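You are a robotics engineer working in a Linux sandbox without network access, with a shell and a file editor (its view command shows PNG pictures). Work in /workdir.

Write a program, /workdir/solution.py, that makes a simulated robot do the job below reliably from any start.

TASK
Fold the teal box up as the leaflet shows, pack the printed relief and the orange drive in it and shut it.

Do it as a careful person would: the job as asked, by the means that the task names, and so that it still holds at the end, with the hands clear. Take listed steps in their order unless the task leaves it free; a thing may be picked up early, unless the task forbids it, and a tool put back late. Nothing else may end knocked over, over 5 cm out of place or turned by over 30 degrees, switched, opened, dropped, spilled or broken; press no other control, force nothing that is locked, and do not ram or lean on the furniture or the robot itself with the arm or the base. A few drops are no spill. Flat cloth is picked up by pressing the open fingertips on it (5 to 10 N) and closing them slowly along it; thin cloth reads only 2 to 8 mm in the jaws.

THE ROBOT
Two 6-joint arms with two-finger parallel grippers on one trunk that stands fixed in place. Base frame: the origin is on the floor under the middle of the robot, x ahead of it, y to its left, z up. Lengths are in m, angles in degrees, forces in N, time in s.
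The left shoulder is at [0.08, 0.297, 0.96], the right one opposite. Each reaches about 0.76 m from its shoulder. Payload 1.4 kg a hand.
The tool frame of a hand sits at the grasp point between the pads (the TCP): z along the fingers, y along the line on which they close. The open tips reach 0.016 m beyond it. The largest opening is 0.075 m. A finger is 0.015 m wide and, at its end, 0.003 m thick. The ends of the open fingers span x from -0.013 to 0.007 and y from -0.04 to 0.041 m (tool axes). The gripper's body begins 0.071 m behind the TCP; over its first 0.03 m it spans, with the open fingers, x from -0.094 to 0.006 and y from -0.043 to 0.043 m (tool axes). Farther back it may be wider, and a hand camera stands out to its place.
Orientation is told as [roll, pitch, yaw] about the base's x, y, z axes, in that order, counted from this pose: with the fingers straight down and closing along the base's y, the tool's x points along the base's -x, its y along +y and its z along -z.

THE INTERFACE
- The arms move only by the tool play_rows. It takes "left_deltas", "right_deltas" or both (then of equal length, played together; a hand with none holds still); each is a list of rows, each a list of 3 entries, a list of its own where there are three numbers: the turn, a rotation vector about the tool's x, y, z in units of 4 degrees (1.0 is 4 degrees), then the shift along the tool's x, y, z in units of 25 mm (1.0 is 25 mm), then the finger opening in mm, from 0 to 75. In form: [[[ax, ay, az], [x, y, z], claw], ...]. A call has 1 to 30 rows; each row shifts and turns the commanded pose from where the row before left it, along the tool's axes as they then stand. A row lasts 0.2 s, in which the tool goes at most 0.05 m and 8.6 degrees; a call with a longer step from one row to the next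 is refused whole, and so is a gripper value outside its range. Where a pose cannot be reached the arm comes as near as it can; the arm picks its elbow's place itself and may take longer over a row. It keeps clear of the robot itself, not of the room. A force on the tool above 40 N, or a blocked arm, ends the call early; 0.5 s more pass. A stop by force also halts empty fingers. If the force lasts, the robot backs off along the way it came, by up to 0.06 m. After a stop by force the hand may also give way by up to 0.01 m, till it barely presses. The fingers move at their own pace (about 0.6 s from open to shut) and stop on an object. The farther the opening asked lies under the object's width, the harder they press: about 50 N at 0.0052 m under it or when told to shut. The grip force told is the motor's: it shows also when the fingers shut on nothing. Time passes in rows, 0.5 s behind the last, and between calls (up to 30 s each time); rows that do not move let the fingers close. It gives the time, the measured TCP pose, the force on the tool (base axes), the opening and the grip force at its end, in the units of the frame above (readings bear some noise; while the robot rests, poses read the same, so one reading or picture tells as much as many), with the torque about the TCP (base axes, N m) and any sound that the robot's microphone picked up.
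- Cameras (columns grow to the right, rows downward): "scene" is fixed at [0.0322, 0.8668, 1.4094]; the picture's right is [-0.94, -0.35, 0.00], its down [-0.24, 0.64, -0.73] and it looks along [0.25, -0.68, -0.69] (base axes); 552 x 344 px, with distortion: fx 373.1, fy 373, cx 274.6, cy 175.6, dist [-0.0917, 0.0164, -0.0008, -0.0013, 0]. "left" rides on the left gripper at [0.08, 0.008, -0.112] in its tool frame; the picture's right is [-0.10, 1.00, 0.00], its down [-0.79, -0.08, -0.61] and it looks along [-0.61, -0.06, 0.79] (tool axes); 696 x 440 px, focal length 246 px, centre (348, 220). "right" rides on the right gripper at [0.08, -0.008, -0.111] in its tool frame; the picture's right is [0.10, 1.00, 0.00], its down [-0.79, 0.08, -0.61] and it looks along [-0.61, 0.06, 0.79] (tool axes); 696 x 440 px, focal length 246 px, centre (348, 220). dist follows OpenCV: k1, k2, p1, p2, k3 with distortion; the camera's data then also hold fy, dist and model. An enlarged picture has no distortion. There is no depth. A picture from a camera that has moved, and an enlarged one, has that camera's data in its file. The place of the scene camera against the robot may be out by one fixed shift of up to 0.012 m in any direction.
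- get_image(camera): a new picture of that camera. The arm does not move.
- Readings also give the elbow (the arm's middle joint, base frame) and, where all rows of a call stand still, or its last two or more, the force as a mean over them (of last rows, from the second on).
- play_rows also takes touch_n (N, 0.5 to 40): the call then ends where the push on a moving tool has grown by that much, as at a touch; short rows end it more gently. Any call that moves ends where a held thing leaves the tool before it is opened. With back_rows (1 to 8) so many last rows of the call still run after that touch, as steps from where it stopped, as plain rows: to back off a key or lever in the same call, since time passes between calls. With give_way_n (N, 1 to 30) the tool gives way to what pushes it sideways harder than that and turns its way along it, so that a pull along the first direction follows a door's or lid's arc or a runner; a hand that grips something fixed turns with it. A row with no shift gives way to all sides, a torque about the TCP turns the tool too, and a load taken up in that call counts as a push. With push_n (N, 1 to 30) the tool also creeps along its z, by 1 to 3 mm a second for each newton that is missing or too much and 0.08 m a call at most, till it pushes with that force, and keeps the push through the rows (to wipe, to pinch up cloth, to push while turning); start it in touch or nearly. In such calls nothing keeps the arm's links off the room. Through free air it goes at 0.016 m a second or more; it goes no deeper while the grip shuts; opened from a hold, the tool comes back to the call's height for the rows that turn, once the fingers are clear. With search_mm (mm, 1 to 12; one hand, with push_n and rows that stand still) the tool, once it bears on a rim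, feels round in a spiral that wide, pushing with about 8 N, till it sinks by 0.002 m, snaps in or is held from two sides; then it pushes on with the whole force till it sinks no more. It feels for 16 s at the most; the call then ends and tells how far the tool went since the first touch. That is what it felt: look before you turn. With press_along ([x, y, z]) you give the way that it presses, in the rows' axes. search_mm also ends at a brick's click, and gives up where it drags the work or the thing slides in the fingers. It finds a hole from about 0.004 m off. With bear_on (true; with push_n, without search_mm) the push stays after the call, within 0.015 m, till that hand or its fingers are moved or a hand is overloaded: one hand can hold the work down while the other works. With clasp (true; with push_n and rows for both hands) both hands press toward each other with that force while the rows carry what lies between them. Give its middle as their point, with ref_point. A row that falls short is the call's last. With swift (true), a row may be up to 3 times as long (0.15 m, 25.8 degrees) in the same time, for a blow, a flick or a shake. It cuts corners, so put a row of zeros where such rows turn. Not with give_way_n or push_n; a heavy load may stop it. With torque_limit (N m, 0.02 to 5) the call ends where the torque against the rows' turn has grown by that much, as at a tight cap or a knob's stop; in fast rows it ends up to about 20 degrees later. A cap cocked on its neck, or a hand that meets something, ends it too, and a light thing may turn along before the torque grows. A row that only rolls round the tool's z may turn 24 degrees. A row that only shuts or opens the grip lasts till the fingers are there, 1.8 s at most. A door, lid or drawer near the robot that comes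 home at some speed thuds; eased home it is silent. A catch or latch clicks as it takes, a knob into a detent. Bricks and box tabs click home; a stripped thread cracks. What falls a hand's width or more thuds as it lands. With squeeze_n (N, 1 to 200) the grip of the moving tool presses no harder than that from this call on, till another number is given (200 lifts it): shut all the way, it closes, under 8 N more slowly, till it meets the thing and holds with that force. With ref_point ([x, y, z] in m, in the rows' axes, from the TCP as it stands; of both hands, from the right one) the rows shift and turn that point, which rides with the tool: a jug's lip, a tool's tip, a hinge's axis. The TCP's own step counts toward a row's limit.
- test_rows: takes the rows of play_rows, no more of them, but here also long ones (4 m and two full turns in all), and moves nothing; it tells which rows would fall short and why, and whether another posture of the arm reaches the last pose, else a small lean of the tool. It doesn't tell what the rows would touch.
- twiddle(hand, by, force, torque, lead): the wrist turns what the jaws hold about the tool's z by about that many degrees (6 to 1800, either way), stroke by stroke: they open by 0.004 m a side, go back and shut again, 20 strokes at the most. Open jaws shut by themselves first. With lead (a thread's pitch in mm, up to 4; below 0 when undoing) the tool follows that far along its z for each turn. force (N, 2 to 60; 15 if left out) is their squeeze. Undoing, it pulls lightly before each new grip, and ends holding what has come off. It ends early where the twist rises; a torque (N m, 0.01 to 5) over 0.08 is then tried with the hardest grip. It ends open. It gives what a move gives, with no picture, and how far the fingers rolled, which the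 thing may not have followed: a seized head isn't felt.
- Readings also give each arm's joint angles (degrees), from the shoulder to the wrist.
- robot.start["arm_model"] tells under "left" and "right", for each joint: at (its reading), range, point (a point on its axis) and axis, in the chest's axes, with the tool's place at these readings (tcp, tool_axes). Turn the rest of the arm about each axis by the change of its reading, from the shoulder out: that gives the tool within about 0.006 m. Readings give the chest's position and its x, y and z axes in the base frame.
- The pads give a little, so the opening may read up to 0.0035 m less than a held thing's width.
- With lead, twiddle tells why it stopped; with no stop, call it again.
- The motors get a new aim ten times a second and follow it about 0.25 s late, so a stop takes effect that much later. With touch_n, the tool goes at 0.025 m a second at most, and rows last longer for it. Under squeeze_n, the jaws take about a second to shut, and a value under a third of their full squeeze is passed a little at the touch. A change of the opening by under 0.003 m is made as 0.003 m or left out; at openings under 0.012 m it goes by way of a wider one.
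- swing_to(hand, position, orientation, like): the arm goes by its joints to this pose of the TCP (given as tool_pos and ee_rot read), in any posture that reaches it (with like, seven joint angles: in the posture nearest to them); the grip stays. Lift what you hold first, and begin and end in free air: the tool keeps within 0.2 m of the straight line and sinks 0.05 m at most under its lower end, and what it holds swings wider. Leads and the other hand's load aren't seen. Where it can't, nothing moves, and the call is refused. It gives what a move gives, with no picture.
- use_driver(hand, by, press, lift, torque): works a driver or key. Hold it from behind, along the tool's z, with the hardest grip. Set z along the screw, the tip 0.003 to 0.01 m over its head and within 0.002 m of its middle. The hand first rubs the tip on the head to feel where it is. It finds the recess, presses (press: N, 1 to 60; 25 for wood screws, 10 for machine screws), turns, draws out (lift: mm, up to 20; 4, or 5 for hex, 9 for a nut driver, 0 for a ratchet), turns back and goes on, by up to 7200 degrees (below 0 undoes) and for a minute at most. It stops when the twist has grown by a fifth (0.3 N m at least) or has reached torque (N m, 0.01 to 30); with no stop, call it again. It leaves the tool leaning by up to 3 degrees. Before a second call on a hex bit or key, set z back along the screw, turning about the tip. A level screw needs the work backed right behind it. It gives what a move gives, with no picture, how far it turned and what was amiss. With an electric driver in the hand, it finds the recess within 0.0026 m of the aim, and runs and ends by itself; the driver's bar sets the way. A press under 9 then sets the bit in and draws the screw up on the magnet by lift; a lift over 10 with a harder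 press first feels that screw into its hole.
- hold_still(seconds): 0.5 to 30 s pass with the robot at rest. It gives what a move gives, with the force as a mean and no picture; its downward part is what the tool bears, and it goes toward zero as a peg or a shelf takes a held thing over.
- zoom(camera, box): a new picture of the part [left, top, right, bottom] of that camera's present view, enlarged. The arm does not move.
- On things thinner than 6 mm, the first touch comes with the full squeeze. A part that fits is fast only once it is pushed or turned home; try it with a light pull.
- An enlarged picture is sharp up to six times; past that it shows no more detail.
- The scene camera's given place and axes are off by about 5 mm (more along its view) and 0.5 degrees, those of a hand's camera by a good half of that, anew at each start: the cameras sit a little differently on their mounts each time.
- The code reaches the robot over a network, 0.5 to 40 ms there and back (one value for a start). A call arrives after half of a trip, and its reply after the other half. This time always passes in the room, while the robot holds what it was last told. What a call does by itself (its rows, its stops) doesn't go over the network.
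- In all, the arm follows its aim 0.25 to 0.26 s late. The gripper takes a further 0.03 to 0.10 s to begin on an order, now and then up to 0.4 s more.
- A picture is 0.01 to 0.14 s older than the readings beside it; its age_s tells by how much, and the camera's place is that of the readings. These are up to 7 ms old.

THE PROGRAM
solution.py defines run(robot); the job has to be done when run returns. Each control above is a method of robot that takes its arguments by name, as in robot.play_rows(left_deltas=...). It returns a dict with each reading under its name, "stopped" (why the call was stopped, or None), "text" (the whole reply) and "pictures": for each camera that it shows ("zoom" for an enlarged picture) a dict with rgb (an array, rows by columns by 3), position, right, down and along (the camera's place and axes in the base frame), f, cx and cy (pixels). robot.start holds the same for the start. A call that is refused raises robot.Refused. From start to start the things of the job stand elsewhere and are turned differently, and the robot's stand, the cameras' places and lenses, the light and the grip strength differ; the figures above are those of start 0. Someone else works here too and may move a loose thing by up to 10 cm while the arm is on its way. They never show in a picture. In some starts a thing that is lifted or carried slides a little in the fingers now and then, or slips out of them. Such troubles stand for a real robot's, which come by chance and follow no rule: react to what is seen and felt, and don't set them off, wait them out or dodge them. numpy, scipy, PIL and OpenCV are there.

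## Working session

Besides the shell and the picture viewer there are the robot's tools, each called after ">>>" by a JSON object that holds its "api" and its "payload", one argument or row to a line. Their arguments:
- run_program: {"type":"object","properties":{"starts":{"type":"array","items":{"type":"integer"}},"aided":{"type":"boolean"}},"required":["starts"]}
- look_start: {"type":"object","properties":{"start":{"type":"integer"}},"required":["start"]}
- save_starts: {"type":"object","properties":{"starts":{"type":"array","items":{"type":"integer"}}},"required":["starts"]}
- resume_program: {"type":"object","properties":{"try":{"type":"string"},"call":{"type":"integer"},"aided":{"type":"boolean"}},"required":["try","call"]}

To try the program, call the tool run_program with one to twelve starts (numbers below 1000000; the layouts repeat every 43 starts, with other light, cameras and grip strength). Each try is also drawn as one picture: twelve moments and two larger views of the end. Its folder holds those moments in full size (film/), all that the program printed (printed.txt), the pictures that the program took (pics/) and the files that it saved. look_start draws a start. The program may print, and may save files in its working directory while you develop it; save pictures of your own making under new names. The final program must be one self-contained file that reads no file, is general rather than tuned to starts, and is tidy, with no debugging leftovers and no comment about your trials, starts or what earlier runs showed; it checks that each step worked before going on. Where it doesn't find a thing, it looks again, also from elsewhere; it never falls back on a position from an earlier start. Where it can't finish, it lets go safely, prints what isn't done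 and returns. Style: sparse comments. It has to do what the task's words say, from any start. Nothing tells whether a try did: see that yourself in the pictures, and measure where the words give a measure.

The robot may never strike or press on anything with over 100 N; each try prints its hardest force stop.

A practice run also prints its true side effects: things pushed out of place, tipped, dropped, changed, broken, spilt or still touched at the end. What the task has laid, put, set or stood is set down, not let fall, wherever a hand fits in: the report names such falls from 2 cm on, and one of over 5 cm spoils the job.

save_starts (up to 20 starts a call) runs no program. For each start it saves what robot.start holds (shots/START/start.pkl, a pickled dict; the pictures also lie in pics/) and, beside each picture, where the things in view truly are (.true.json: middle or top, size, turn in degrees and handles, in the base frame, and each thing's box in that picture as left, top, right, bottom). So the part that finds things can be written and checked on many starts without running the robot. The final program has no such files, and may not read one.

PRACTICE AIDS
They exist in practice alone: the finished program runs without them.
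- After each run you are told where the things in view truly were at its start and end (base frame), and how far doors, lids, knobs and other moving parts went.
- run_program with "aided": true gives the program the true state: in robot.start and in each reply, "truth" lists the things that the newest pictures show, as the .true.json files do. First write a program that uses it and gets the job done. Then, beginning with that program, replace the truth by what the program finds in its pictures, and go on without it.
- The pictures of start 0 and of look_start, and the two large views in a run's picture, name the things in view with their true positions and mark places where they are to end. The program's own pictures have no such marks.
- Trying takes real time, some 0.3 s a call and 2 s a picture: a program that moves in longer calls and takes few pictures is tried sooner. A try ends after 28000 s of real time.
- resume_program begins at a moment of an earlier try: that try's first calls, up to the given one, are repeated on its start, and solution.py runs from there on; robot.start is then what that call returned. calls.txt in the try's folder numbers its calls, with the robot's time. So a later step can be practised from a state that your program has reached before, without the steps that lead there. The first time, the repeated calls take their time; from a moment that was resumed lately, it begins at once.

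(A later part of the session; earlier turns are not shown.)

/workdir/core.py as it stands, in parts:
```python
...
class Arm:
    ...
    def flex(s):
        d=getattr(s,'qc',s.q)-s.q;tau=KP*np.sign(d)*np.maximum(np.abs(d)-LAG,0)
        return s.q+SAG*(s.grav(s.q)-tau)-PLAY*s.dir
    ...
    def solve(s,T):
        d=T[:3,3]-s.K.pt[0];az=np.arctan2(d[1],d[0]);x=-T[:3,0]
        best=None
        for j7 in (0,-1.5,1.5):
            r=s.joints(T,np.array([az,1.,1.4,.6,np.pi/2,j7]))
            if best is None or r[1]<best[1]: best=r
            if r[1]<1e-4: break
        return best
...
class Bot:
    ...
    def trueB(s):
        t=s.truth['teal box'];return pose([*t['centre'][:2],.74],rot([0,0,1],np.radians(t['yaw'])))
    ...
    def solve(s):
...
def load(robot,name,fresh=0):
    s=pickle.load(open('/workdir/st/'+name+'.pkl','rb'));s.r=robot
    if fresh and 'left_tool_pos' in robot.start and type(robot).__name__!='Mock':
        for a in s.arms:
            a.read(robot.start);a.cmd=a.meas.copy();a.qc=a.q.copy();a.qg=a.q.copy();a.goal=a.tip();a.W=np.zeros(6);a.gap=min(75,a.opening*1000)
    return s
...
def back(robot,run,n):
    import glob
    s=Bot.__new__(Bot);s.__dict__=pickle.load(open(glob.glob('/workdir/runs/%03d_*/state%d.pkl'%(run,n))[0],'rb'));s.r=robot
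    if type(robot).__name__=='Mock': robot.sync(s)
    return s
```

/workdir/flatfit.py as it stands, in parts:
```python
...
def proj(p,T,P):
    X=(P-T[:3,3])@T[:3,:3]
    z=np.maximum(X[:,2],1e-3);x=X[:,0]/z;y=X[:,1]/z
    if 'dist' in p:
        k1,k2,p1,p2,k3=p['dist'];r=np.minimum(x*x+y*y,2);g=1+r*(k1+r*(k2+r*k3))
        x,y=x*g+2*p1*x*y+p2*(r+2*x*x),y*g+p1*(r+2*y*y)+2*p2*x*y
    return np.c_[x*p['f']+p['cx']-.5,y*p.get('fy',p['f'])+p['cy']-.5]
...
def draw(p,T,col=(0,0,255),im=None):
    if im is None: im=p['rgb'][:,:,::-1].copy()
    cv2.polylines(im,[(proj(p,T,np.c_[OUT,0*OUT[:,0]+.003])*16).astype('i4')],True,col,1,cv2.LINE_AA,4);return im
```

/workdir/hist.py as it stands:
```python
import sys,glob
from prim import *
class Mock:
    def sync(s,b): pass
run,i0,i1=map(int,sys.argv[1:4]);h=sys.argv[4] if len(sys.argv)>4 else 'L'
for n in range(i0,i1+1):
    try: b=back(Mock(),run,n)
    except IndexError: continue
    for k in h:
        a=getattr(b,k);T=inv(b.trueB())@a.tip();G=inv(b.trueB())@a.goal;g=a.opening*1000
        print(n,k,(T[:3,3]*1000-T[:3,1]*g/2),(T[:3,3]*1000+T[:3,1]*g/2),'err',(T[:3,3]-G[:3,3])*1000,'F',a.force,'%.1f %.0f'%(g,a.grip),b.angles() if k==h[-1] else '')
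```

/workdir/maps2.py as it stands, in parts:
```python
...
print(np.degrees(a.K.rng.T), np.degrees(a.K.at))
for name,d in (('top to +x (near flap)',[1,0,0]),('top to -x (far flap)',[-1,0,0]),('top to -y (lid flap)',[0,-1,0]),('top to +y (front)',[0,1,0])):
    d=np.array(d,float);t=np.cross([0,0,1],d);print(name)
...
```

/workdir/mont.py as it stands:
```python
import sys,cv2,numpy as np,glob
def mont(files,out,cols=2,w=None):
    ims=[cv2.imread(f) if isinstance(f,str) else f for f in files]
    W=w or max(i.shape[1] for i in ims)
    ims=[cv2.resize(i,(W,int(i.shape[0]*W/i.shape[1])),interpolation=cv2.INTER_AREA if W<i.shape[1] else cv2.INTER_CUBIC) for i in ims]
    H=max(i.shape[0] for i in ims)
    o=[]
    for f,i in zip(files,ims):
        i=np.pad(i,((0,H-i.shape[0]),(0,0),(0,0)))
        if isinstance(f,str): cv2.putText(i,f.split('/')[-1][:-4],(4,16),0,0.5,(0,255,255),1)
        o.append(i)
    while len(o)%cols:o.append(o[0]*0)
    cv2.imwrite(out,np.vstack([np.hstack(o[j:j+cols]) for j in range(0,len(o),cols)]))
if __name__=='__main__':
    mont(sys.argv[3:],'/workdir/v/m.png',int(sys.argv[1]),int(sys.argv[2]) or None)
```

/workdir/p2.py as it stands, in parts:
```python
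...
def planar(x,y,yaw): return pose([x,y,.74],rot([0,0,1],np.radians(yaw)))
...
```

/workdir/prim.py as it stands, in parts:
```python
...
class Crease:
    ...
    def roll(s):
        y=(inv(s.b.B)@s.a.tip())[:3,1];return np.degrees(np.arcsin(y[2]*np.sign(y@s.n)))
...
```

>>> {"api": "resume_program", "payload": {
  "try": "runs/051_start13",
  "call": 192,
  "aided": true
}}

```text
start 13: the program ran to its end; ended at 334 s after 11 calls; force stops 0; side effects: scan box is still touched; picture: runs/053_start13/film.png
truly, at the start (base frame, m): teal box middle [0.419, 0.055, 0.741], turned -10.0 degrees; printed relief middle [0.403, -0.168, 0.752], turned 171.0 degrees; teal box inside top [0.419, 0.056, 0.743], turned -10.0 degrees; orange drive middle [0.538, -0.239, 0.749], turned 114.0 degrees; teal box left side middle [0.317, 0.073, 0.741], turned to 0.0 degrees (shut 90.0, open 0.0); teal box left back ear middle [0.337, 0.179, 0.741], turned to 0.0 degrees (shut 90.0, open 0.0); teal box left front ear middle [0.298, -0.035, 0.741], turned to -0.0 degrees (shut 90.0, open 0.0); teal box back wall middle [0.438, 0.161, 0.741], turned to -0.0 degrees (shut 90.0, open 0.0); teal box front wall middle [0.399, -0.052, 0.741], turned to -0.0 degrees (shut 90.0, open 0.0); teal box wall top middle [0.395, -0.076, 0.741], turned to 0.0 degrees (shut 90.0, open 0.0); teal box inner wall middle [0.39, -0.1, 0.741], turned to 0.0 degrees (shut 90.0, open 0.0); teal box right side middle [0.52, 0.036, 0.741], turned to 0.0 degrees (shut 90.0, open 0.0); teal box left lid wing middle [0.365, 0.282, 0.741], turned to 0.0 degrees (shut 90.0, open 0.0); teal box right back ear middle [0.539, 0.142, 0.741], turned to 0.0 degrees (shut 90.0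, open 0.0); teal box lid middle [0.457, 0.262, 0.741], turned to 0.0 degrees (shut 90.0, open 0.0); teal box right front ear middle [0.5, -0.072, 0.741], turned to -0.0 degrees (shut 90.0, open 0.0)
truly, at the end (base frame, m): teal box middle [0.39, 0.088, 0.741], turned -10.0 degrees; printed relief middle [0.403, -0.168, 0.752], turned 171.0 degrees; teal box inside top [0.39, 0.089, 0.743], turned -10.0 degrees; orange drive middle [0.538, -0.239, 0.749], turned 114.0 degrees; teal box back wall middle [0.408, 0.194, 0.741], turned to 0.3 degrees (shut 90.0, open 0.0); teal box left back ear middle [0.342, 0.185, 0.768], turned to 78.6 degrees (shut 90.0, open 0.0); teal box inner wall middle [0.364, -0.068, 0.742], turned to 0.5 degrees (shut 90.0, open 0.0); teal box right back ear middle [0.468, 0.163, 0.769], turned to 79.9 degrees (shut 90.0, open 0.0); teal box wall top middle [0.368, -0.044, 0.742], turned to 0.3 degrees (shut 90.0, open 0.0); teal box front wall middle [0.372, -0.019, 0.742], turned to 0.3 degrees (shut 90.0, open 0.0); teal box left side middle [0.305, 0.102, 0.763], turned to 76.9 degrees (shut 90.0, open 0.0); teal box right front ear middle [0.437, -0.007, 0.77], turned to 86.2 degrees (shut 90.0, open 0.0); teal box right side middle [0.476, 0.073, 0.762], turned to 73.8 degrees (shut 90.0, open 0.0); teal box left front ear middle [0.316, 0.013, 0.769], turned to 84.6 degrees (shut 90.0, open 0.0); teal box lid middle [0.425, 0.296, 0.742], turned to -0.3 degrees (shut 90.0, open 0.0); teal box left lid wing middle [0.333, 0.314, 0.742], turned to 0.1 degrees (shut 90.0, open 0.0)
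truly, parts that move: teal box left side turns from 90 (shut) to 0 (open) degrees: 0 at the start, 0 to 76.9 on the way, 76.9 at the end; teal box left back ear turns from 90 (shut) to 0 (open) degrees: 0 at the start, 0 to 78.6 on the way, 78.6 at the end; teal box left front ear turns from 90 (shut) to 0 (open) degrees: -0 at the start, -0 to 84.6 on the way, 84.6 at the end; teal box back wall turns from 90 (shut) to 0 (open) degrees: -0 at the start, -0 to 0.3 on the way, 0.3 at the end; teal box front wall turns from 90 (shut) to 0 (open) degrees: -0 at the start, -0 to 4.6 on the way, 0.3 at the end; teal box wall top turns from 90 (shut) to 0 (open) degrees: 0 at the start, 0 to 5.1 on the way, 0.3 at the end; teal box inner wall turns from 90 (shut) to 0 (open) degrees: 0 at the start, 0 to 4.6 on the way, 0.5 at the end; teal box right side turns from 90 (shut) to 0 (open) degrees: 0 at the start, 0 to 73.8 on the way, 73.8 at the end
edge in [76.1 16.5] out [97.4  1.6] roll -35 F [-1.4 -9.2  1.8] gap 26.0 3 ls=77 rs=74
10 in [74.7 30.9] out [96. 16.] roll -35 F [-0.1 -7.6  0.7] gap 26.0 2 ls=77 fw=5 wt=5 iw=5 rs=74
18 in [44.5 62.5] out [63.4 45.4] roll -42 F [-0.1  0.1 -0.4] gap 25.5 0 ls=77 rs=74
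28 in [40.9 72.9] out [59.9 56. ] roll -42 F [ 0.4 -0.5 -1.2] gap 25.5 0 ls=77 rs=74
rest in [89.3 56.4] out [110.   41.4] roll -36 F [ 0.3 -0.1 -0.1] gap 25.5 0 ls=77 rs=74
203
```

```bash
cd /workdir && ls runs/053_start13/pics; cat runs/053_start13/calls.txt | tail -12 | cut -c1-150; python3 hist.py 53 193 204 R | cut -c1-220; python3 mont.py 2 696 runs/053_start13/pics/*right.png
```

```text
240_right.json
240_right.png
241_right.json
241_right.png
251_right.json
251_right.png
192 322.3 s get_image
193 322.3 s get_image
194 324.3 s play_rows
195 325.2 s play_rows
196 325.9 s play_rows
197 326.6 s play_rows
198 329.3 s play_rows
199 330.8 s play_rows
200 332.1 s play_rows
201 333.5 s play_rows
202 334.4 s play_rows
203 334.4 s get_image
193 R [ -12.5 -176.8   75.1] [ -12.7 -101.8   75.5] err [4.6 0.6 0.3] F [-0.2  0.2 -0.1] 75.0 0 ls=77 lbe=79 lfe=85 rs=74 rbe=80 rfe=86 | box [0.388, 0.081, 0.741] -9.0 tilt 0
194 R [   3.  -189.8   50.3] [   3.  -168.9   65. ] err [3.1 1.1 0.6] F [ 0.9  1.2 -0.7] 25.5 0 ls=77 lbe=79 lfe=85 rs=74 rbe=80 rfe=86 | box [0.388, 0.081, 0.741] -9.0 tilt 0
195 R [   3.2 -189.     7.9] [   3.2 -168.2   22.6] err [ 3.2  1.8 -0.9] F [ 0.6 -0.1 -0.6] 25.5 0 ls=77 lbe=79 lfe=85 rs=74 rbe=80 rfe=86 | box [0.388, 0.081, 0.741] -9.0 tilt 0
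196 R [  -0.1 -190.6    6.5] [  -0.1 -169.8   21.2] err [-0.1  0.2 -2.3] F [ 0.8 -0.4 -0.4] 25.5 0 ls=77 lbe=79 lfe=85 rs=74 rbe=80 rfe=86 | box [0.388, 0.081, 0.741] -9.0 tilt 0
197 R [  -0.3 -191.     7.7] [  -0.2 -170.1   22.4] err [-0.2 -0.2 -1.1] F [ 0.3  0.7 -0.7] 25.5 0 ls=77 lbe=79 lfe=85 rs=74 rbe=80 rfe=86 | box [0.388, 0.081, 0.741] -9.0 tilt 0
198 R [   2.4 -184.     1.6] [   2.4 -162.7   16.5] err [ 0.4 -0.8  0.4] F [-1.4 -9.2  1.8] 26.0 3 ls=77 lbe=79 lfe=85 rs=74 rbe=80 rfe=86 | box [0.39, 0.087, 0.741] -10.0 tilt 0
199 R [   3.4 -182.6   16. ] [   3.5 -161.3   30.9] err [ 1.5 -0.7 -0.8] F [-0.1 -7.6  0.7] 26.0 2 ls=77 lbe=79 lfe=85 fw=5 wt=5 iw=5 rs=74 rbe=80 rfe=86 | box [0.39, 0.087, 0.741] -10.0 tilt 0
200 R [   3.  -150.    45.4] [   1.9 -131.1   62.5] err [ 0.4 28.6 17.5] F [-0.1  0.1 -0.4] 25.5 0 ls=77 lbe=79 lfe=85 rs=74 rbe=80 rfe=86 | box [0.39, 0.088, 0.741] -10.0 tilt 0
201 R [   2.6 -146.5   56. ] [   1.5 -127.5   72.9] err [ 0.1 26.  13.5] F [ 0.4 -0.5 -1.2] 25.5 0 ls=77 lbe=79 lfe=85 rs=74 rbe=80 rfe=86 | box [0.39, 0.088, 0.741] -10.0 tilt 0
202 R [   5.8 -196.6   41.4] [   5.5 -175.9   56.4] err [ 3.2  1.8 -0.5] F [ 0.3 -0.1 -0.1] 25.5 0 ls=77 lbe=79 lfe=85 rs=74 rbe=80 rfe=86 | box [0.39, 0.088, 0.741] -10.0 tilt 0
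203 R [   5.8 -196.6   41.4] [   5.5 -175.9   56.4] err [ 3.2  1.8 -0.5] F [ 0.3 -0.1 -0.1] 25.5 0 ls=77 lbe=79 lfe=85 rs=74 rbe=80 rfe=86 | box [0.39, 0.088, 0.741] -10.0 tilt 0
```

View /workdir/v/m.png

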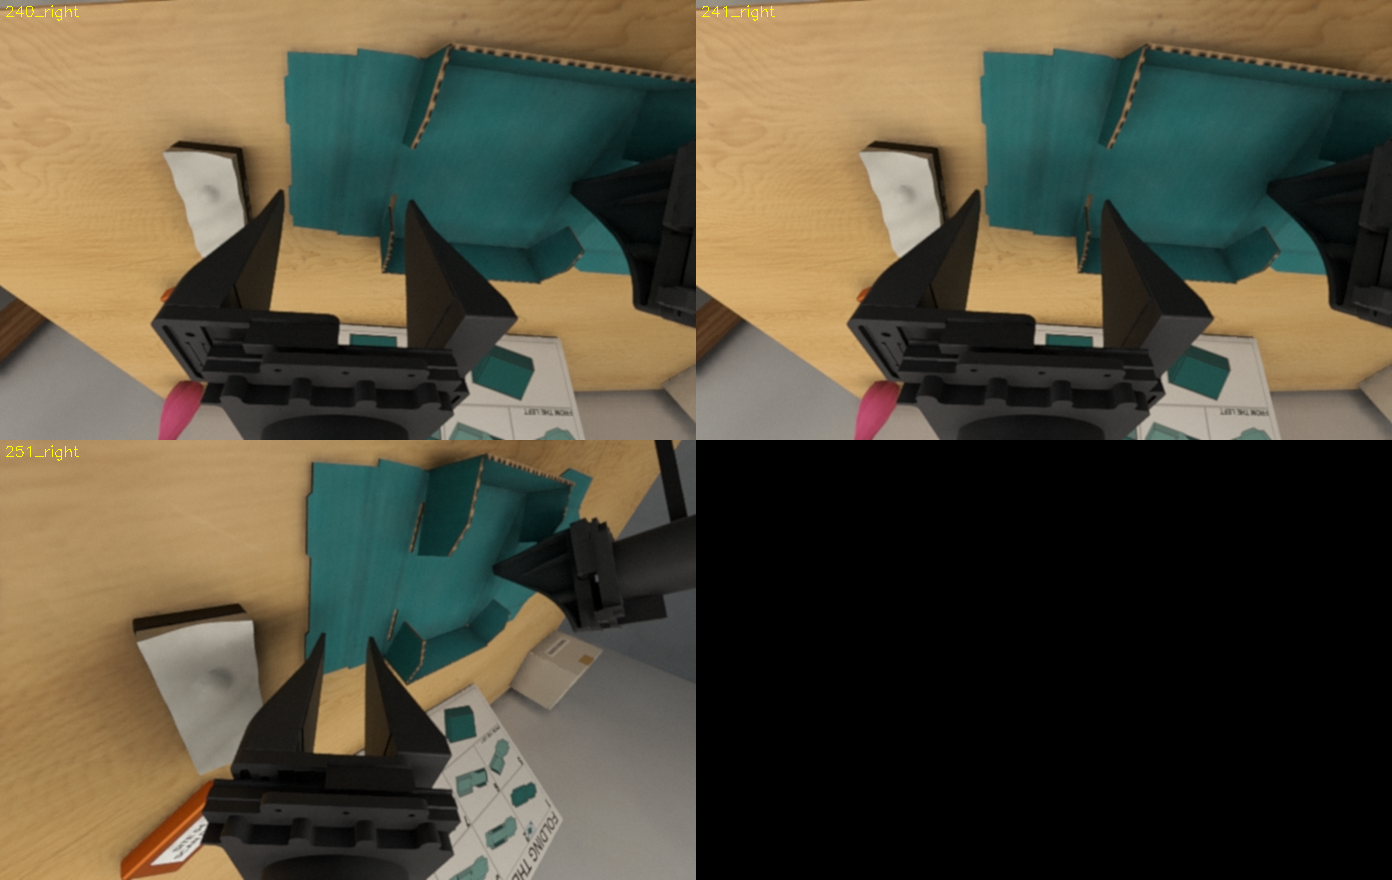

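```bash
cd /workdir && cat > ov.py <<'E'
import sys,json,glob
from p3 import *
class Mock:
    def sync(s,b): pass
def getpic(f):
    p=json.load(open(f+'.json'));p['rgb']=cv2.imread(f+'.png')[:,:,::-1].copy();return p
if __name__=='__main__':
  ims=[]
  for n,f in ((193,'241_right'),(203,'251_right')):
    b=back(Mock(),53,n);p=getpic(glob.glob('runs/053*/pics')[0]+'/'+f);a=b.R
    T=inv(b.trueB())@a.cam();im=ff.draw(p,T)
    sel=(ff.SP[:,1]<-.14)|((ff.SP[:,1]<-.13)&(abs(ff.SP[:,0])<.08))
    r=ff.fit(p,T,ff.SP[sel],ff.SD[sel]);print(r['n'],r['rms'],lg(inv(T)@r['T'])*[1000,1000,1000,57.3,57.3,57.3])
    t=inv(a.cam())@a.tip();print((T@t)[:3,3]*1000,(r['T']@t)[:3,3]*1000)
    for sy in(1,-1):
        q=proj(p,a.cam(),np.array([a.tip()[:3,3]+sy*a.tip()[:3,1]*a.opening/2]))[0];cv2.circle(im,tuple(np.int32(q)),2,(0,255,255),-1)
    ims.append(cv2.resize(im[:300,200:560],None,fx=2,fy=2))
  print(np.degrees(a.x[:6]),a.x[6:9]*1000,np.degrees(a.x[9:]),len(b.obs))
  cv2.imwrite('v/m.png',np.hstack(ims))
E
python3 ov.py; cat runs/053*/pics/251_right.json | head -c 600
```

```text
54 0.11406665288351092 [ 6.8 10.2  2.4  1.2  0.5  0.2]
[ -12.6 -139.3   75.3] [  -6.5 -130.4   78. ]
45 0.11464130954250831 [ 3.8 -2.4  8.3 -0.6  0.8  0.4]
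[   5.6 -186.2   48.9] [   9.4 -176.7   47. ]
[-0.5 -1.2  1.1  0.9  2.1  0.7] [ 2.7 -2.8 -2.9] [0.2 0.1 0. ] 10
{"position": [0.2797, -0.1638, 0.8875], "right": [-0.0094, 0.786, 0.6181], "down": [0.7336, -0.4146, 0.5384], "along": [0.6795, 0.4585, -0.5728], "f": 245.9, "cx": 348.0, "cy": 220.0, "age_s": 0.039}
```

View /workdir/v/m.png

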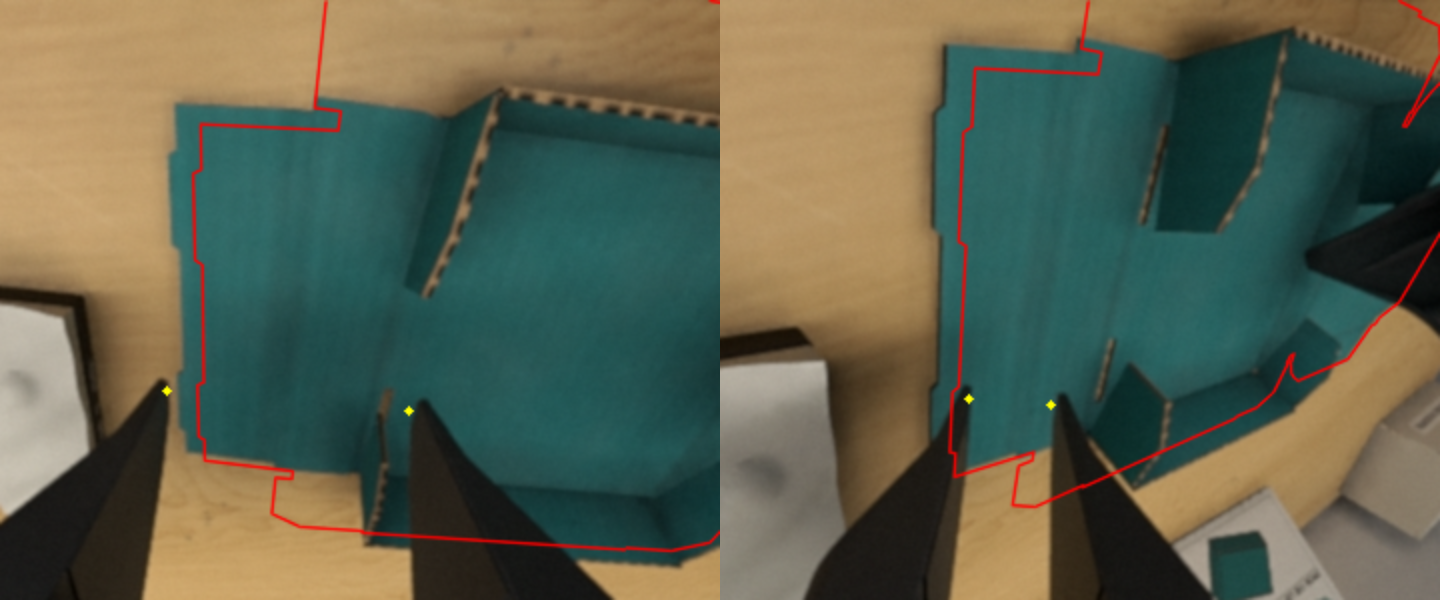

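```bash
cd /workdir && cat > t2.py <<'E'
from ov import *
b=back(Mock(),53,193);a=b.R
print('L',np.degrees(b.L.x[:6]),b.L.x[6:9]*1000)
B0=planar(.419,.055,-10)
O=[(q,f,B0) for aa,q,f in b.obs if aa is a]
for n,f in ((193,'241_right'),(203,'251_right')):
    c=back(Mock(),53,n);p=getpic(glob.glob('runs/053*/pics')[0]+'/'+f)
    T=inv(c.trueB())@c.R.cam();sel=(ff.SP[:,1]<-.14)|((ff.SP[:,1]<-.13)&(abs(ff.SP[:,0])<.08))
    O.append((c.R.flex(),ff.fit(p,T,ff.SP[sel],ff.SD[sel]),c.trueB()))
def show(x):
    for q,f,B in O:
        E=B@f['T']@inv(a.cam(q,x));t=(a.K.fk(q+x[:6])@TIP)[:,3]
        print(np.degrees(q),(E@t-t)[:3]*1000,np.degrees(rv(E[:3,:3])),f['n'],'%.2f'%f['rms'])
show(a.x)
sd=np.r_[np.radians([1,1,1,2.5,2.5,2.5]),.002,.002,.003,[.004]*3]
def res(x): return np.r_[np.ravel([np.linalg.cholesky(f['H']).T@lg(inv(f['T'])@inv(B)@a.cam(q,x))/np.sqrt(f['n'])/.25 for q,f,B in O]),x/sd]
o=least_squares(res,a.x);x=o.x;print(np.degrees(x[:6]),x[6:9]*1000,np.degrees(x[9:]),o.cost);show(x)
E
python3 t2.py
```

```text
L [ 0.4 -0.5 -0.4 -0.  -1.1  0.2] [-0.1 -0.8 -2.6]
[49.6 37.  69.9 73.4 89.9 55.2] [ 4.7  7.2 -1.5] [-0.1 -0.2  0.7] 276 0.19
[ 58.8  48.   67.9  63.5 117.   30.8] [ 5.2  7.1 -1.8] [-0.1 -0.3  0.8] 257 0.19
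[47.6 49.9 50.7 79.  87.9  0.2] [ 5.2  7.7 -0.9] [-0.1 -0.3  0.8] 238 0.18
[ 41.4  48.1  68.   63.4  58.9 -32.7] [ 4.3  7.8 -1.6] [-0.1 -0.5  1. ] 180 0.16
[ 56.2  32.9  85.4  56.2  79.3 -58.8] [ 5.4  7.3 -2. ] [-0.2 -0.2  0.9] 180 0.21
[35.7 38.5 88.4 52.2 87.7 43.3] [7.4 7.8 2.7] [0.6 1.1 0.2] 54 0.11
[ 15.9  30.5 119.8  12.8  55.4  28.3] [ 5.3  8.7 -1.9] [ 0.9 -0.7 -0.2] 45 0.11
[-0.1 -1.2  0.3  0.6  3.   0.4] [ 6.7 -9.1  3.2] [ 0.1  0.1 -0.1] 157.46817731005262
[49.6 37.  69.9 73.4 89.9 55.2] [2.4 0.1 4.5] [-0.2  1.3 -0.1] 276 0.19
[ 58.8  48.   67.9  63.5 117.   30.8] [1.4 1.8 3.5] [-0.4  1.1  0. ] 257 0.19
[47.6 49.9 50.7 79.  87.9  0.2] [5.7 2.9 4.8] [-0.4  1.3 -0. ] 238 0.18
[ 41.4  48.1  68.   63.4  58.9 -32.7] [7.1 1.9 3. ] [-0.4  1.2  0.3] 180 0.16
[ 56.2  32.9  85.4  56.2  79.3 -58.8] [5.2 3.9 2.9] [-0.8  1.3  0.2] 180 0.21
[35.7 38.5 88.4 52.2 87.7 43.3] [3.4 0.5 8.8] [ 0.8  2.7 -0.6] 54 0.11
[ 15.9  30.5 119.8  12.8  55.4  28.3] [-0.7 -1.3  1.4] [ 1.5  0.9 -0.6] 45 0.11
```

```bash
cd /workdir && cat > t2.py <<'E'
from ov import *
b=back(Mock(),53,193)
B0=planar(.419,.055,-10)
for a,q,f in b.obs:
    E=B0@f['T']@inv(a.cam(q));t=(a.K.fk(q+a.x[:6])@TIP)[:,3]
    print(a.h,t[:3]*1000,(E@t-t)[:3]*1000,np.degrees(rv(E[:3,:3])),f['n'],'%.2f'%f['rms'])
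for a in b.arms: print(a.K.pt*1000,a.K.ax, a.K.T[:3,3]*1000)
st=pickle.load(open('shots/13/start.pkl','rb'))
print(st['chest position'],st['chest axes'],st['left_tool_pos'],st['right_tool_pos'])
print([t for t in json.load(open('shots/13/pics/000_scene.true.json'))['things'] if t['name']=='teal box'])
E
python3 t2.py; grep -h rms runs/012*/printed.txt runs/01[0-7]*/printed.txt | head
```

```text
left [295.6  69.6 903.8] [ 4.5  5.2 -2.3] [ 0.2 -0.2  1. ] 161 0.17
left [334.4  73.6 842.2] [ 4.2  4.9 -2. ] [ 0.2 -0.3  1. ] 146 0.15
left [369.3  73.9 891.2] [ 3.   4.2 -1.6] [ 0.2 -0.3  1. ] 226 0.18
left [335.9  72.3 838.8] [ 4.3  5.6 -1.9] [ 0.2 -0.4  1.2] 288 0.21
left [297.1  72.1 859. ] [ 4.2  4.7 -2.6] [ 0.2 -0.5  1.1] 282 0.20
right [297.5  19.6 903.9] [ 4.7  7.2 -1.5] [-0.1 -0.2  0.7] 276 0.19
right [339.4  22.3 844.1] [ 5.2  7.1 -1.8] [-0.1 -0.3  0.8] 257 0.19
right [348.7  11.2 892.3] [ 5.2  7.7 -0.9] [-0.1 -0.3  0.8] 238 0.18
right [333.5  27.3 842.7] [ 4.3  7.8 -1.6] [-0.1 -0.5  1. ] 180 0.16
right [294.3  26.2 861.1] [ 5.4  7.3 -2. ] [-0.2 -0.2  0.9] 180 0.21
[[  60.   300.   919.1]
 [  76.2  288.3  960. ]
 [ 166.   223.4 1199.6]
 [ 370.4   75.8 1190.7]
 [ 402.3   52.7 1116.6]
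 [ 370.3   76.  1081.4]] [[ 0.   0.  -1. ]
 [ 0.6  0.8  0. ]
 [ 0.6  0.8  0. ]
 [ 0.6  0.8  0. ]
 [ 0.8 -0.6 -0. ]
 [-0.  -0.   1. ]] [326.5  76.5 950.3]
[[  60.  -300.   919.1]
 [  79.6 -295.9  960. ]
 [ 115.4 -288.5 1221.5]
 [ 359.9 -237.8 1257.5]
 [ 398.6 -229.8 1183.5]
 [ 359.9 -237.7 1148.2]] [[ 0.   0.   1. ]
 [-0.2  1.   0. ]
 [-0.2  1.   0. ]
 [-0.2  1.   0. ]
 [-1.  -0.2 -0. ]
 [-0.   0.  -1. ]] [ 315.9 -236.9 1017.2]
[-0.0, 0.0, 0.96] [[1.0, 0.0, 0.0], [0.0, 1.0, 0.0], [0.0, 0.0, 1.0]] [0.3264, 0.0766, 0.9503] [0.3159, -0.237, 1.0172]
[{'name': 'teal box', 'centre': [0.419, 0.055, 0.741], 'size': [0.163, 0.173, 0.003], 'yaw': -10.0, 'tilt': 0, 'foot_top_z': [0.74, 0.743], 'box': [242, 210, 357, 255]}]
left rms 0.42 [ 0.  -0.8  0.  -0.1 -0.8 -0.4] [-0.1 -0.6 -2.2] B [-2.6 -4.7  2.1 -1.3]
right rms 0.43 [-0.5 -1.2  1.1  0.9  2.1  0.7] [ 2.7 -2.8 -2.9] B [-3.8 -8.8  1.2 -0.9]
left rms 0.33 [-0.  -1.3  1.4 -1.1 -0.7 -0.5] [-0.4  0.5 -2.9] B [-5.  -3.5  0.8 -1.5]
left rms 0.42 [ 0.  -0.8  0.  -0.1 -0.8 -0.4] [-0.1 -0.6 -2.2] B [-2.6 -4.7  2.1 -1.3]
right rms 0.43 [-0.5 -1.2  1.1  0.9  2.1  0.7] [ 2.7 -2.8 -2.9] B [-3.8 -8.8  1.2 -0.9]
```

```bash
cd /workdir
mkdir -p src && cat > src/a_geom.py <<'E'
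"""Folds the teal mailer, packs the relief and the drive, and shuts it. Lengths are in mm."""
import cv2
import numpy as np
from numpy.linalg import inv, norm
from scipy.ndimage import map_coordinates
from scipy.optimize import least_squares
from scipy.spatial.transform import Rotation

TABLE = 740.0
X, Y, Z = np.eye(3)


class Trouble(Exception):
    pass


def sin(a):
    return np.sin(np.radians(a))


def cos(a):
    return np.cos(np.radians(a))


def atan2(y, x):
    return np.degrees(np.arctan2(y, x))


def wrap(a, period=360):
    return (a + period / 2) % period - period / 2


def unit(v):
    return np.asarray(v, float) / norm(v)


def rot(axis, a):
    x, y, z = axis
    K = np.array([[0, -z, y], [z, 0, -x], [-y, x, 0]])
    return np.eye(3) + sin(a) * K + (1 - cos(a)) * K @ K


def rotvec(R):
    return Rotation.from_matrix(R).as_rotvec(degrees=True)


def pose(p=(0, 0, 0), R=np.eye(3)):
    T = np.eye(4)
    T[:3, :3], T[:3, 3] = R, p
    return T


def shift(x):
    return pose(x[:3], Rotation.from_rotvec(x[3:], degrees=True).as_matrix())


def unshift(T):
    return np.r_[T[:3, 3], rotvec(T[:3, :3])]


def apply(T, P):
    return np.asarray(P, float) @ T[:3, :3].T + T[:3, 3]


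def mix(A, B, t):
    turn = shift(np.r_[0, 0, 0, t * rotvec(A[:3, :3].T @ B[:3, :3])])[:3, :3]
    return pose(A[:3, 3] + t * (B[:3, 3] - A[:3, 3]), A[:3, :3] @ turn)


def planar(x, y, yaw):
    return pose([x, y, TABLE], rot(Z, yaw))


def flat(T):
    return np.array([T[0, 3], T[1, 3], atan2(T[1, 0], T[0, 0])])


def raised(T, h):
    return pose(T[:3, 3] + h * Z, T[:3, :3])


def rpy(r, p, y):
    return rot(Z, y) @ rot(Y, p) @ rot(X, r) @ np.diag([-1.0, 1, -1])


def frame(z, x):
    y = unit(np.cross(z, x))
    return np.c_[np.cross(y, unit(z)), y, unit(z)]


def sample(image, px, fill=0.0):
    return map_coordinates(image, [px[..., 1], px[..., 0]], order=1, cval=fill)
E
cat > src/b_vision.py <<'E'
from a_geom import *


class Picture:
    """An undistorted picture with its colour classes. Pixels count from the first pixel's middle."""

    def __init__(self, data):
        self.f = np.array([data['f'], data.get('fy', data['f'])])
        self.c = np.array([data['cx'], data['cy']]) - 0.5
        rgb = np.ascontiguousarray(data['rgb'])
        if data.get('dist') is not None:
            K = np.array([[self.f[0], 0, self.c[0]], [0, self.f[1], self.c[1]], [0, 0, 1]])
            rgb = cv2.undistort(rgb, K, np.array(data['dist'], float))
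        axes = np.array([data['right'], data['down'], data['along']]).T
        self.T = pose(1000 * np.array(data['position']), Rotation.from_matrix(axes).as_matrix())
        self.rgb = rgb
        r, g, b = cv2.split(cv2.GaussianBlur(rgb.astype('f4'), (0, 0), 0.5))
        self.level = 0.5 * (g + b) - 0.72 * r
        self.teal = np.clip((np.minimum(g, 1.25 * b) - r) / (g + r + 20) / 0.16 - 0.45, 0, 1)
        grey = (self.teal < 0.5) & (r - b < 0.12 * (r + b) + 6) & (r < 105)
        robot = cv2.morphologyEx(grey.astype('u1'), cv2.MORPH_OPEN, np.ones((5, 5), 'u1'))
        self.clear = 1 - cv2.dilate(robot, np.ones((3, 3), 'u1')).astype('f4')

    def project(self, T, P):
        Q = (P - T[:3, 3]) @ T[:3, :3]
        return Q[..., :2] / np.maximum(Q[..., 2:], 1) * self.f + self.c

    def rays(self, T, px):
        d = (np.asarray(px, float) - self.c) / self.f
        return np.concatenate([d, np.ones_like(d[..., :1])], -1) @ T[:3, :3].T

    def lift(self, T, px, z):
        d = self.rays(T, px)
        return T[:3, 3] + d * (z - T[2, 3]) / np.minimum(d[..., 2:], -1e-3)

    def inside(self, px, margin=3):
        return ((px > margin) & (px < np.array(self.teal.shape[::-1]) - 1 - margin)).all(-1)


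def both(half):
    return half + [(-u, v) for u, v in half[::-1]]


def blank():
    """Panels in the box's frame (u to the right, v to the lid): parent, hinge, its way out, outlines."""
    panels = {
        'base': (None, (0, 0), (0, 1), [both([(81.5, -86.6), (81.5, 86.7)])]),
        'front': ('base', (0, -86.6), (0, -1), [both([(82.2, -129.5), (82.2, -86.6)])]),
        'top': ('front', (0, -129.5), (0, -1), [both([(78.4, -136.3), (78.4, -129.5)])]),
        'inner': ('top', (0, -136.3), (0, -1), [both([(75.4, -176.6), (78.2, -136.3)])] + [
            [(s * u, v) for u, v in ((27.5, -176.6), (29, -179.5), (60, -179.5), (61.5, -176.6))] for s in (1, -1)]),
        'back': ('base', (0, 86.7), (0, 1), [both([(81, 86.7), (81, 129.7)])]),
        'lid': ('back', (0, 129.7), (0, 1), [both([(77.1, 129.7), (77.1, 292.5)])]),
        'flap': ('lid', (0, 292.5), (0, 1), [both([(71, 292.5), (60, 324.5)])])}
    for s, k in ((1, '+'), (-1, '-')):
        for name, parent, (u, v), (du, dv), outline in (
                ('side', 'base', (81.5, 0), (1, 0), [(81.5, -83.2), (123.3, -83.2), (123.3, 83.2), (81.5, 83.2)]),
                ('front ear', 'side' + k, (0, -83.2), (0, -1),
                 [(84, -83.2), (121.6, -83.2), (121.6, -121), (112, -138.4), (84, -138.4)]),
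                ('back ear', 'side' + k, (0, 83.2), (0, 1),
                 [(84, 83.2), (121.6, 83.2), (121.6, 113), (112, 132.4), (84, 132.4)]),
                ('wing', 'lid', (77.1, 0), (1, 0),
                 [(77.1, 135), (86, 138), (97, 148), (105, 160), (110.6, 172), (110.6, 270), (77.1, 283)])):
            panels[name + k] = (parent, (s * u, v), (s * du, dv), [[(s * a, b) for a, b in outline]])
    return panels


class Card:
    """The mailer as convex plates on hinges."""
    PANELS = blank()
    NAMES = list(PANELS)

    def __init__(self):
        plates = [(i, np.array(o, float)) for i, p in enumerate(self.PANELS.values()) for o in p[3]]
        self.owner = np.array([i for i, _ in plates])
        self.planes = np.tile([0, 0, 1, -1e3], (len(plates), 9, 1))
        self.cut = np.zeros((len(plates), 9), bool)
        edges = []
        for j, (i, o) in enumerate(plates):
            self.planes[j, :2] = [0, 0, 1, -3], [0, 0, -1, 0]
            for k, (a, b) in enumerate(zip(o, np.roll(o, -1, 0)), 2):
                t = unit(b - a)
                n = np.array([t[1], -t[0]])
                n *= np.sign(n @ (a - o.mean(0)))
                self.planes[j, k] = [*n, 0, -n @ a]
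                beyond = tuple((a + b) / 2 + 0.3 * n)
                self.cut[j, k] = all(cv2.pointPolygonTest(p.astype('f4'), beyond, False) < 0 for _, p in plates)
                edges += [(*(a + t * d), z, *t, 0, i, self.cut[j, k])
                          for d in np.arange(3, norm(b - a) - 2, 4) for z in (0, 3)]
        edges = np.array(edges)
        self.points, self.along = edges[:, :3], edges[:, 3:6]
        self.panel, self.sharp = edges[:, 6].astype(int), edges[:, 7] > 0

    def frames(self, angles):
        out = {None: np.eye(4)}
        for name, (parent, at, way, _) in self.PANELS.items():
            R, p = rot((way[1], -way[0], 0), angles.get(name, 0)), np.array([*at, 1.5])
            out[name] = out[parent] @ pose(p - R @ p, R)
        return np.array([out[name] for name in self.NAMES])

    def branch(self, names):
        """Tells which panels move with these hinges."""
        moved = set(names)
        for name, panel in self.PANELS.items():
            if panel[0] in moved:
                moved.add(name)
        return np.array([name in moved for name in self.NAMES])

    def place(self, F, index):
        G = F[self.panel[index]]
        return np.einsum('nij,nj->ni', G[:, :3, :3], self.points[index]) + G[:, :3, 3]

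    def cast(self, F, eye, rays, panels=None):
        """Depth of the first hit along each ray, and whether a teal face shows there."""
        depth, teal = np.full(len(rays), np.inf, 'f4'), np.zeros(len(rays), bool)
        rays = rays.T.astype('f4')
        for planes, cut, i in zip(self.planes, self.cut, self.owner):
            if panels is None or panels[i]:
                planes = planes @ inv(F[i])
                slope = planes[:, :3].astype('f4') @ rays + np.float32(1e-9)
                t = -(planes @ np.r_[eye, 1]).astype('f4')[:, None] / slope
                enter = np.where(slope < 0, t, -1)
                near = enter.max(0)
                hit = (near > 0) & (near < np.where(slope > 0, t, np.inf).min(0)) & (near < depth)
                depth[hit], teal[hit] = near[hit], ~cut[enter[:, hit].argmax(0)]
        return depth, teal

    def contour(self, pic, T, F):
        """The edge points where teal should end in the picture, and the normals out of the teal."""
        P = self.place(F, slice(None))
        px = pic.project(T, P)
        index = np.where(pic.inside(px) & ((P - T[:3, 3]) @ T[:3, 2] > 30))[0]
        px = px[index]
        along = np.einsum('nij,nj->ni', F[self.panel[index], :3, :3], self.along[index])
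        t = pic.project(T, P[index] + along) - px
        n = t[:, ::-1] * [1, -1] / (norm(t, axis=1)[:, None] + 1e-9)
        probes = px + np.array([-2, -0.12, 0.12, 2])[:, None, None] * n
        teal = self.cast(F, T[:3, 3], pic.rays(T, probes).reshape(-1, 3))[1].reshape(4, -1)
        keep = (teal[0] == teal[1]) & (teal[1] != teal[2]) & (teal[2] == teal[3])
        return index[keep], px[keep], (n * np.where(teal[1], 1, -1)[:, None])[keep]

    def slide(self, pic, T, angles, unsure, span):
        """Coarse search for the box's place on the table."""
        F = self.frames(angles)
        index, _, n = self.contour(pic, T, F)
        use = np.where(~self.branch(unsure)[self.panel[index]])[0]
        use = use[::len(use) // 220 + 1]
        P, n = self.place(F, index[use]), n[use]
        teal = cv2.GaussianBlur(pic.teal, (0, 0), 1.3)
        steps = np.arange(-span, span + 0.1, 2.5)
        grid = np.stack(np.meshgrid(steps, steps, [0.0]), -1).reshape(-1, 1, 3)
        best = (-np.inf, T)
        for yaw in np.arange(-(span // 5), span // 5 + 1) * 1.25:
            px = pic.project(T, P @ rot(Z, yaw).T + grid)
            step = sample(teal, px - 2.2 * n) - sample(teal, px + 2.2 * n)
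            score = (step * sample(pic.clear, px + 2.2 * n)).sum(1) - 0.02 * (norm(grid[:, 0], axis=1) + 3 * abs(yaw))
            if score.max() > best[0]:
                best = (score.max(), inv(pose(grid[score.argmax(), 0], rot(Z, yaw))) @ T)
        return best[1]

    def scan(self, pic, T, angles, options):
        """Picks the set of hinge angles that paints the picture best."""
        moving = self.branch(options[0])
        frames = [self.frames({**angles, **option}) for option in options]
        region = np.zeros(pic.teal.shape, 'u1')
        for F in frames:
            px = pic.project(T, self.place(F, moving[self.panel]))
            cv2.fillConvexPoly(region, cv2.convexHull(np.clip(px, -2000, 2000).astype('i4')), 1)
        rows, cols = np.nonzero(region * (pic.clear > 0))
        pick = np.random.default_rng(0).permutation(len(rows))[:7000]
        rows, cols = rows[pick], cols[pick]
        rays, seen = pic.rays(T, np.c_[cols, rows]), pic.teal[rows, cols]
        depth, teal = self.cast(frames[0], T[:3, 3], rays, ~moving)
        costs = []
        for F in frames:
            d, t = self.cast(F, T[:3, 3], rays, moving)
            costs.append(np.abs(np.where(d < depth, t, teal) - seen).sum())
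        return options[int(np.argmin(costs))]

    def edges(self, pic, px, n, reach):
        s = np.arange(-reach - 2, reach + 2.1, 0.5)
        line = px[:, None] + s[:, None] * n[:, None]
        level, teal, clear = sample(pic.level, line), sample(pic.teal, line), sample(pic.clear, line)
        slope = level[:, 2:-4] + level[:, 1:-5] - level[:, 4:-2] - level[:, 5:-1]
        middle, low = slope[:, 1:-1], np.minimum(teal[:, 6:-2], teal[:, 8:])
        peak = (middle >= slope[:, :-2]) & (middle >= slope[:, 2:]) & (middle > 10)
        peak &= (teal[:, :-8] > 0.7) & (low < 0.45) & (clear[:, 8:] > 0.9) & (clear[:, 4:-4] > 0.9)
        i = np.where(peak, np.abs(s[4:-4]), 99).argmin(1)
        k = np.arange(len(px))
        a, b, c = slope[k, i], slope[k, i + 1], slope[k, i + 2]
        offset = s[4:-4][i] + 0.25 * (a - c) / np.minimum(a - 2 * b + c, -1e-3)
        return px + offset[:, None] * n, peak.any(1), clear[:, len(s) // 2 - 4:len(s) // 2 + 5].min(1) > 0.9

    def refine(self, pic, T, angles, loose, reaches, spread=(20, 20, 3, 1, 1, 5)):
        """Fits the camera's place T in the box's frame and the loose hinges to the teal edges."""
        names, angles = list(loose), dict(angles)
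        prior = 1 / np.r_[spread, [loose[k] for k in names]] ** 2
        total = np.zeros(len(prior))
        for reach in reaches:
            F = self.frames(angles)
            index, px, n = self.contour(pic, T, F)
            found, ok, clear = self.edges(pic, px, n, reach)
            index, px, n, found = index[ok], px[ok], n[ok], found[ok]
            P = self.place(F, index)
            moved = [pic.project(shift(0.01 * e) @ T, P) for e in np.eye(6)]
            moved += [pic.project(T, self.place(self.frames({**angles, k: angles.get(k, 0) + 0.01}), index)) for k in names]
            J = np.array([((m - px) * n).sum(1) / 0.01 for m in moved]).T
            r0, x = ((px - found) * n).sum(1), np.zeros(len(prior))
            for _ in range(4):
                r = r0 + J @ x
                w = np.where(self.sharp[index], 1, 0.2) / (1 + (r / (0.25 * reach)) ** 2)
                H = J.T @ (J * w[:, None])
                x = -np.linalg.solve(H + np.diag(prior), J.T @ (w * r0) + prior * total)
            total += x
            T = shift(x[:6]) @ T
            angles.update({k: angles.get(k, 0) + d for k, d in zip(names, x[6:])})
        good = np.abs(r0 + J @ x) < 1
        sd = np.sqrt(np.diag(inv(H + np.diag(prior))))
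        return dict(T=T, angles=angles, count=good.sum(), share=good.sum() / max(clear.sum(), 1), H=H[:6, :6],
                    sd=dict(zip(names, sd[6:])), spread=sd[:6])

    def track(self, pic, T, angles, scans=(), span=15, slack=2.5):
        """scans: lists of options for the hinges that may have moved far."""
        unsure = [k for options in scans for k in options[0]]
        T = self.slide(pic, T, angles, unsure, span)
        loose = {k: slack for k in self.NAMES[1:]}
        if scans:
            T = self.refine(pic, T, angles, {**loose, **{k: 20 for k in unsure}}, (4, 3))['T']
            for options in scans:
                angles = {**angles, **self.scan(pic, T, angles, options)}
        return self.refine(pic, T, angles, {**loose, **{k: 5 for k in unsure}}, (6, 4, 3, 2, 2))


CARD = Card()
E
cat > t3.py <<'E'
import sys,time,re
sys.path.insert(0,'src')
import ov,core,glob,pickle,json
from b_vision import *
np.set_printoptions(linewidth=200,suppress=True,precision=1)
NM={'front wall':'front','wall top':'top','inner wall':'inner','back wall':'back','lid':'lid','lid flap':'flap','left side':'side-','right side':'side+','left front ear':'front ear-','right front ear':'front ear+','left back ear':'back ear-','right back ear':'back ear+','left lid wing':'wing-','right lid wing':'wing+'}
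def mm(T): T=T.copy();T[:3,3]*=1000;return T
def draw(pic,r):
    im=cv2.resize(pic.rgb[:,:,::-1],None,fx=2,fy=2,interpolation=cv2.INTER_CUBIC);i,px,n=CARD.contour(pic,r['T'],CARD.frames(r['angles']));f,ok,cl=CARD.edges(pic,px,n,2)
    for p,o,q in zip(px,ok,f): cv2.circle(im,tuple(np.int32(p*2+1)),1,(0,255,255) if o and norm(p-q)<1 else (0,0,255),-1)
    return im
def pics(run):
    d=glob.glob('runs/%03d_*'%run)[0];C=[int(l.split()[0]) for l in open(d+'/calls.txt') if l.split()[-1] in('get_image','zoom')]
    F=sorted(glob.glob(d+'/pics/*.png'));return [(c,f[:-4]) for c,f in zip(C[::-1],F[::-1]) if glob.glob(d+'/state%d.pkl'%c)][::-1]
if __name__=='__main__':
  ims=[]
  for run in map(int,sys.argv[1:]):
    for c,f in pics(run):
        h=f.split('_')[-1]
        if h not in('left','right'): continue
        b=core.back(ov.Mock(),run,c);a=b.L if h=='left' else b.R;pic=Picture(ov.getpic(f))
        tr={NM[k]:t['now'] for k,t in b.truth.items() if k in NM};T=mm(inv(b.trueB())@a.cam())
        t0=time.time();r=CARD.track(pic,T,tr,[[{k:x} for x in range(0,140,4)] for k in('side+','side-')])
        print(run,c,h,'%.1fs'%(time.time()-t0),r['count'],'%.2f'%r['share'],unshift(r['T']@inv(T)),' '.join('%s %.0f%+.0f(%.1f)'%(k,tr[k],r['angles'][k]-tr[k],r['sd'][k]) for k in tr if abs(r['angles'][k]-tr[k])>1.5 or k.startswith('side')));ims.append(draw(pic,r))
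  import mont;mont.mont([ims[i] for i in np.linspace(0,len(ims)-1,4).astype(int)],'v/m.png',2,900)
E
python3 t3.py 48 50 53
```

```text
48 93 left 0.2s 189 0.94 [ 2.1  8.4 -3.2  0.4  0.1  0.6] side- 0-1(2.7) side+ 81+2(2.5) back ear+ -0+2(0.6)
48 101 left 0.2s 145 0.95 [ 1.5  7.8 -2.3  0.3 -0.9  0.5] side- 12-7(3.7) back ear- 0-2(1.9) side+ 81-1(1.5)
48 110 left 0.2s 134 0.96 [ 1.3  8.1 -2.5  0.4 -0.4  0.6] side- 31-0(1.9) side+ 81-2(1.6)
48 119 left 0.2s 113 0.98 [ 2.7  8.2 -1.   0.4  0.2  0.7] side- 49+0(1.2) side+ 81-4(1.7)
48 129 left 0.2s 121 0.95 [ 1.6  8.6 -1.   0.5  0.1  1. ] side- 79+0(0.8) side+ 81-3(1.3)
48 139 left 0.2s 170 0.92 [ 2.1  7.3 -0.5  0.4  0.2  0.8] side- 80-0(0.8) side+ 81-2(1.3)
50 150 left 0.2s 107 0.87 [ 3.2  7.3 -0.   0.4 -0.8  1.2] side- 80-1(1.6) side+ 81-1(1.4)
50 153 left 0.2s 157 0.93 [ 3.2  5.4 -0.3 -0.4 -0.4  0.9] side- 80-1(1.4) side+ 80-1(0.9)
50 159 left 0.2s 145 0.85 [ 0.3  8.3 -1.8  0.1 -0.3  0.6] side- 82-0(0.7) side+ 80+0(0.9)
50 162 left 0.2s 173 0.94 [ 1.6  5.8  0.1 -0.4 -0.7  0.5] side- 80-1(0.8) side+ 80-1(1.3) wing+ 0+2(1.2)
50 172 right 0.2s 102 0.94 [ 2.4  8.3 -0.2 -0.1 -0.2  0.4] side- 80-2(1.9) side+ 75-1(1.5)
50 175 right 0.2s 141 0.97 [ 2.5  9.2 -0.2 -0.2  0.3  0.2] side- 80+0(1.0) side+ 74-2(1.1)
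50 181 right 0.2s 139 0.79 [ 5.7  5.5 -2.8 -0.3 -0.  -0.1] side- 77+0(0.6) back 0-2(0.7) side+ 74+1(0.7)
50 184 right 0.2s 173 0.94 [ 2.3  7.5 -3.1 -0.3 -0.1  0.4] side- 77-0(0.9) side+ 74+1(1.0)
53 193 right 0.2s 204 0.79 [ 3.8  8.9 -1.  -0.1 -0.5  0.4] side- 77-0(0.4) side+ 74-0(1.3)
53 203 right 0.2s 245 0.79 [ 3.7  8.8 -0.8  0.2  0.1  0.2] side- 77+0(0.3) side+ 74+1(1.3)
```

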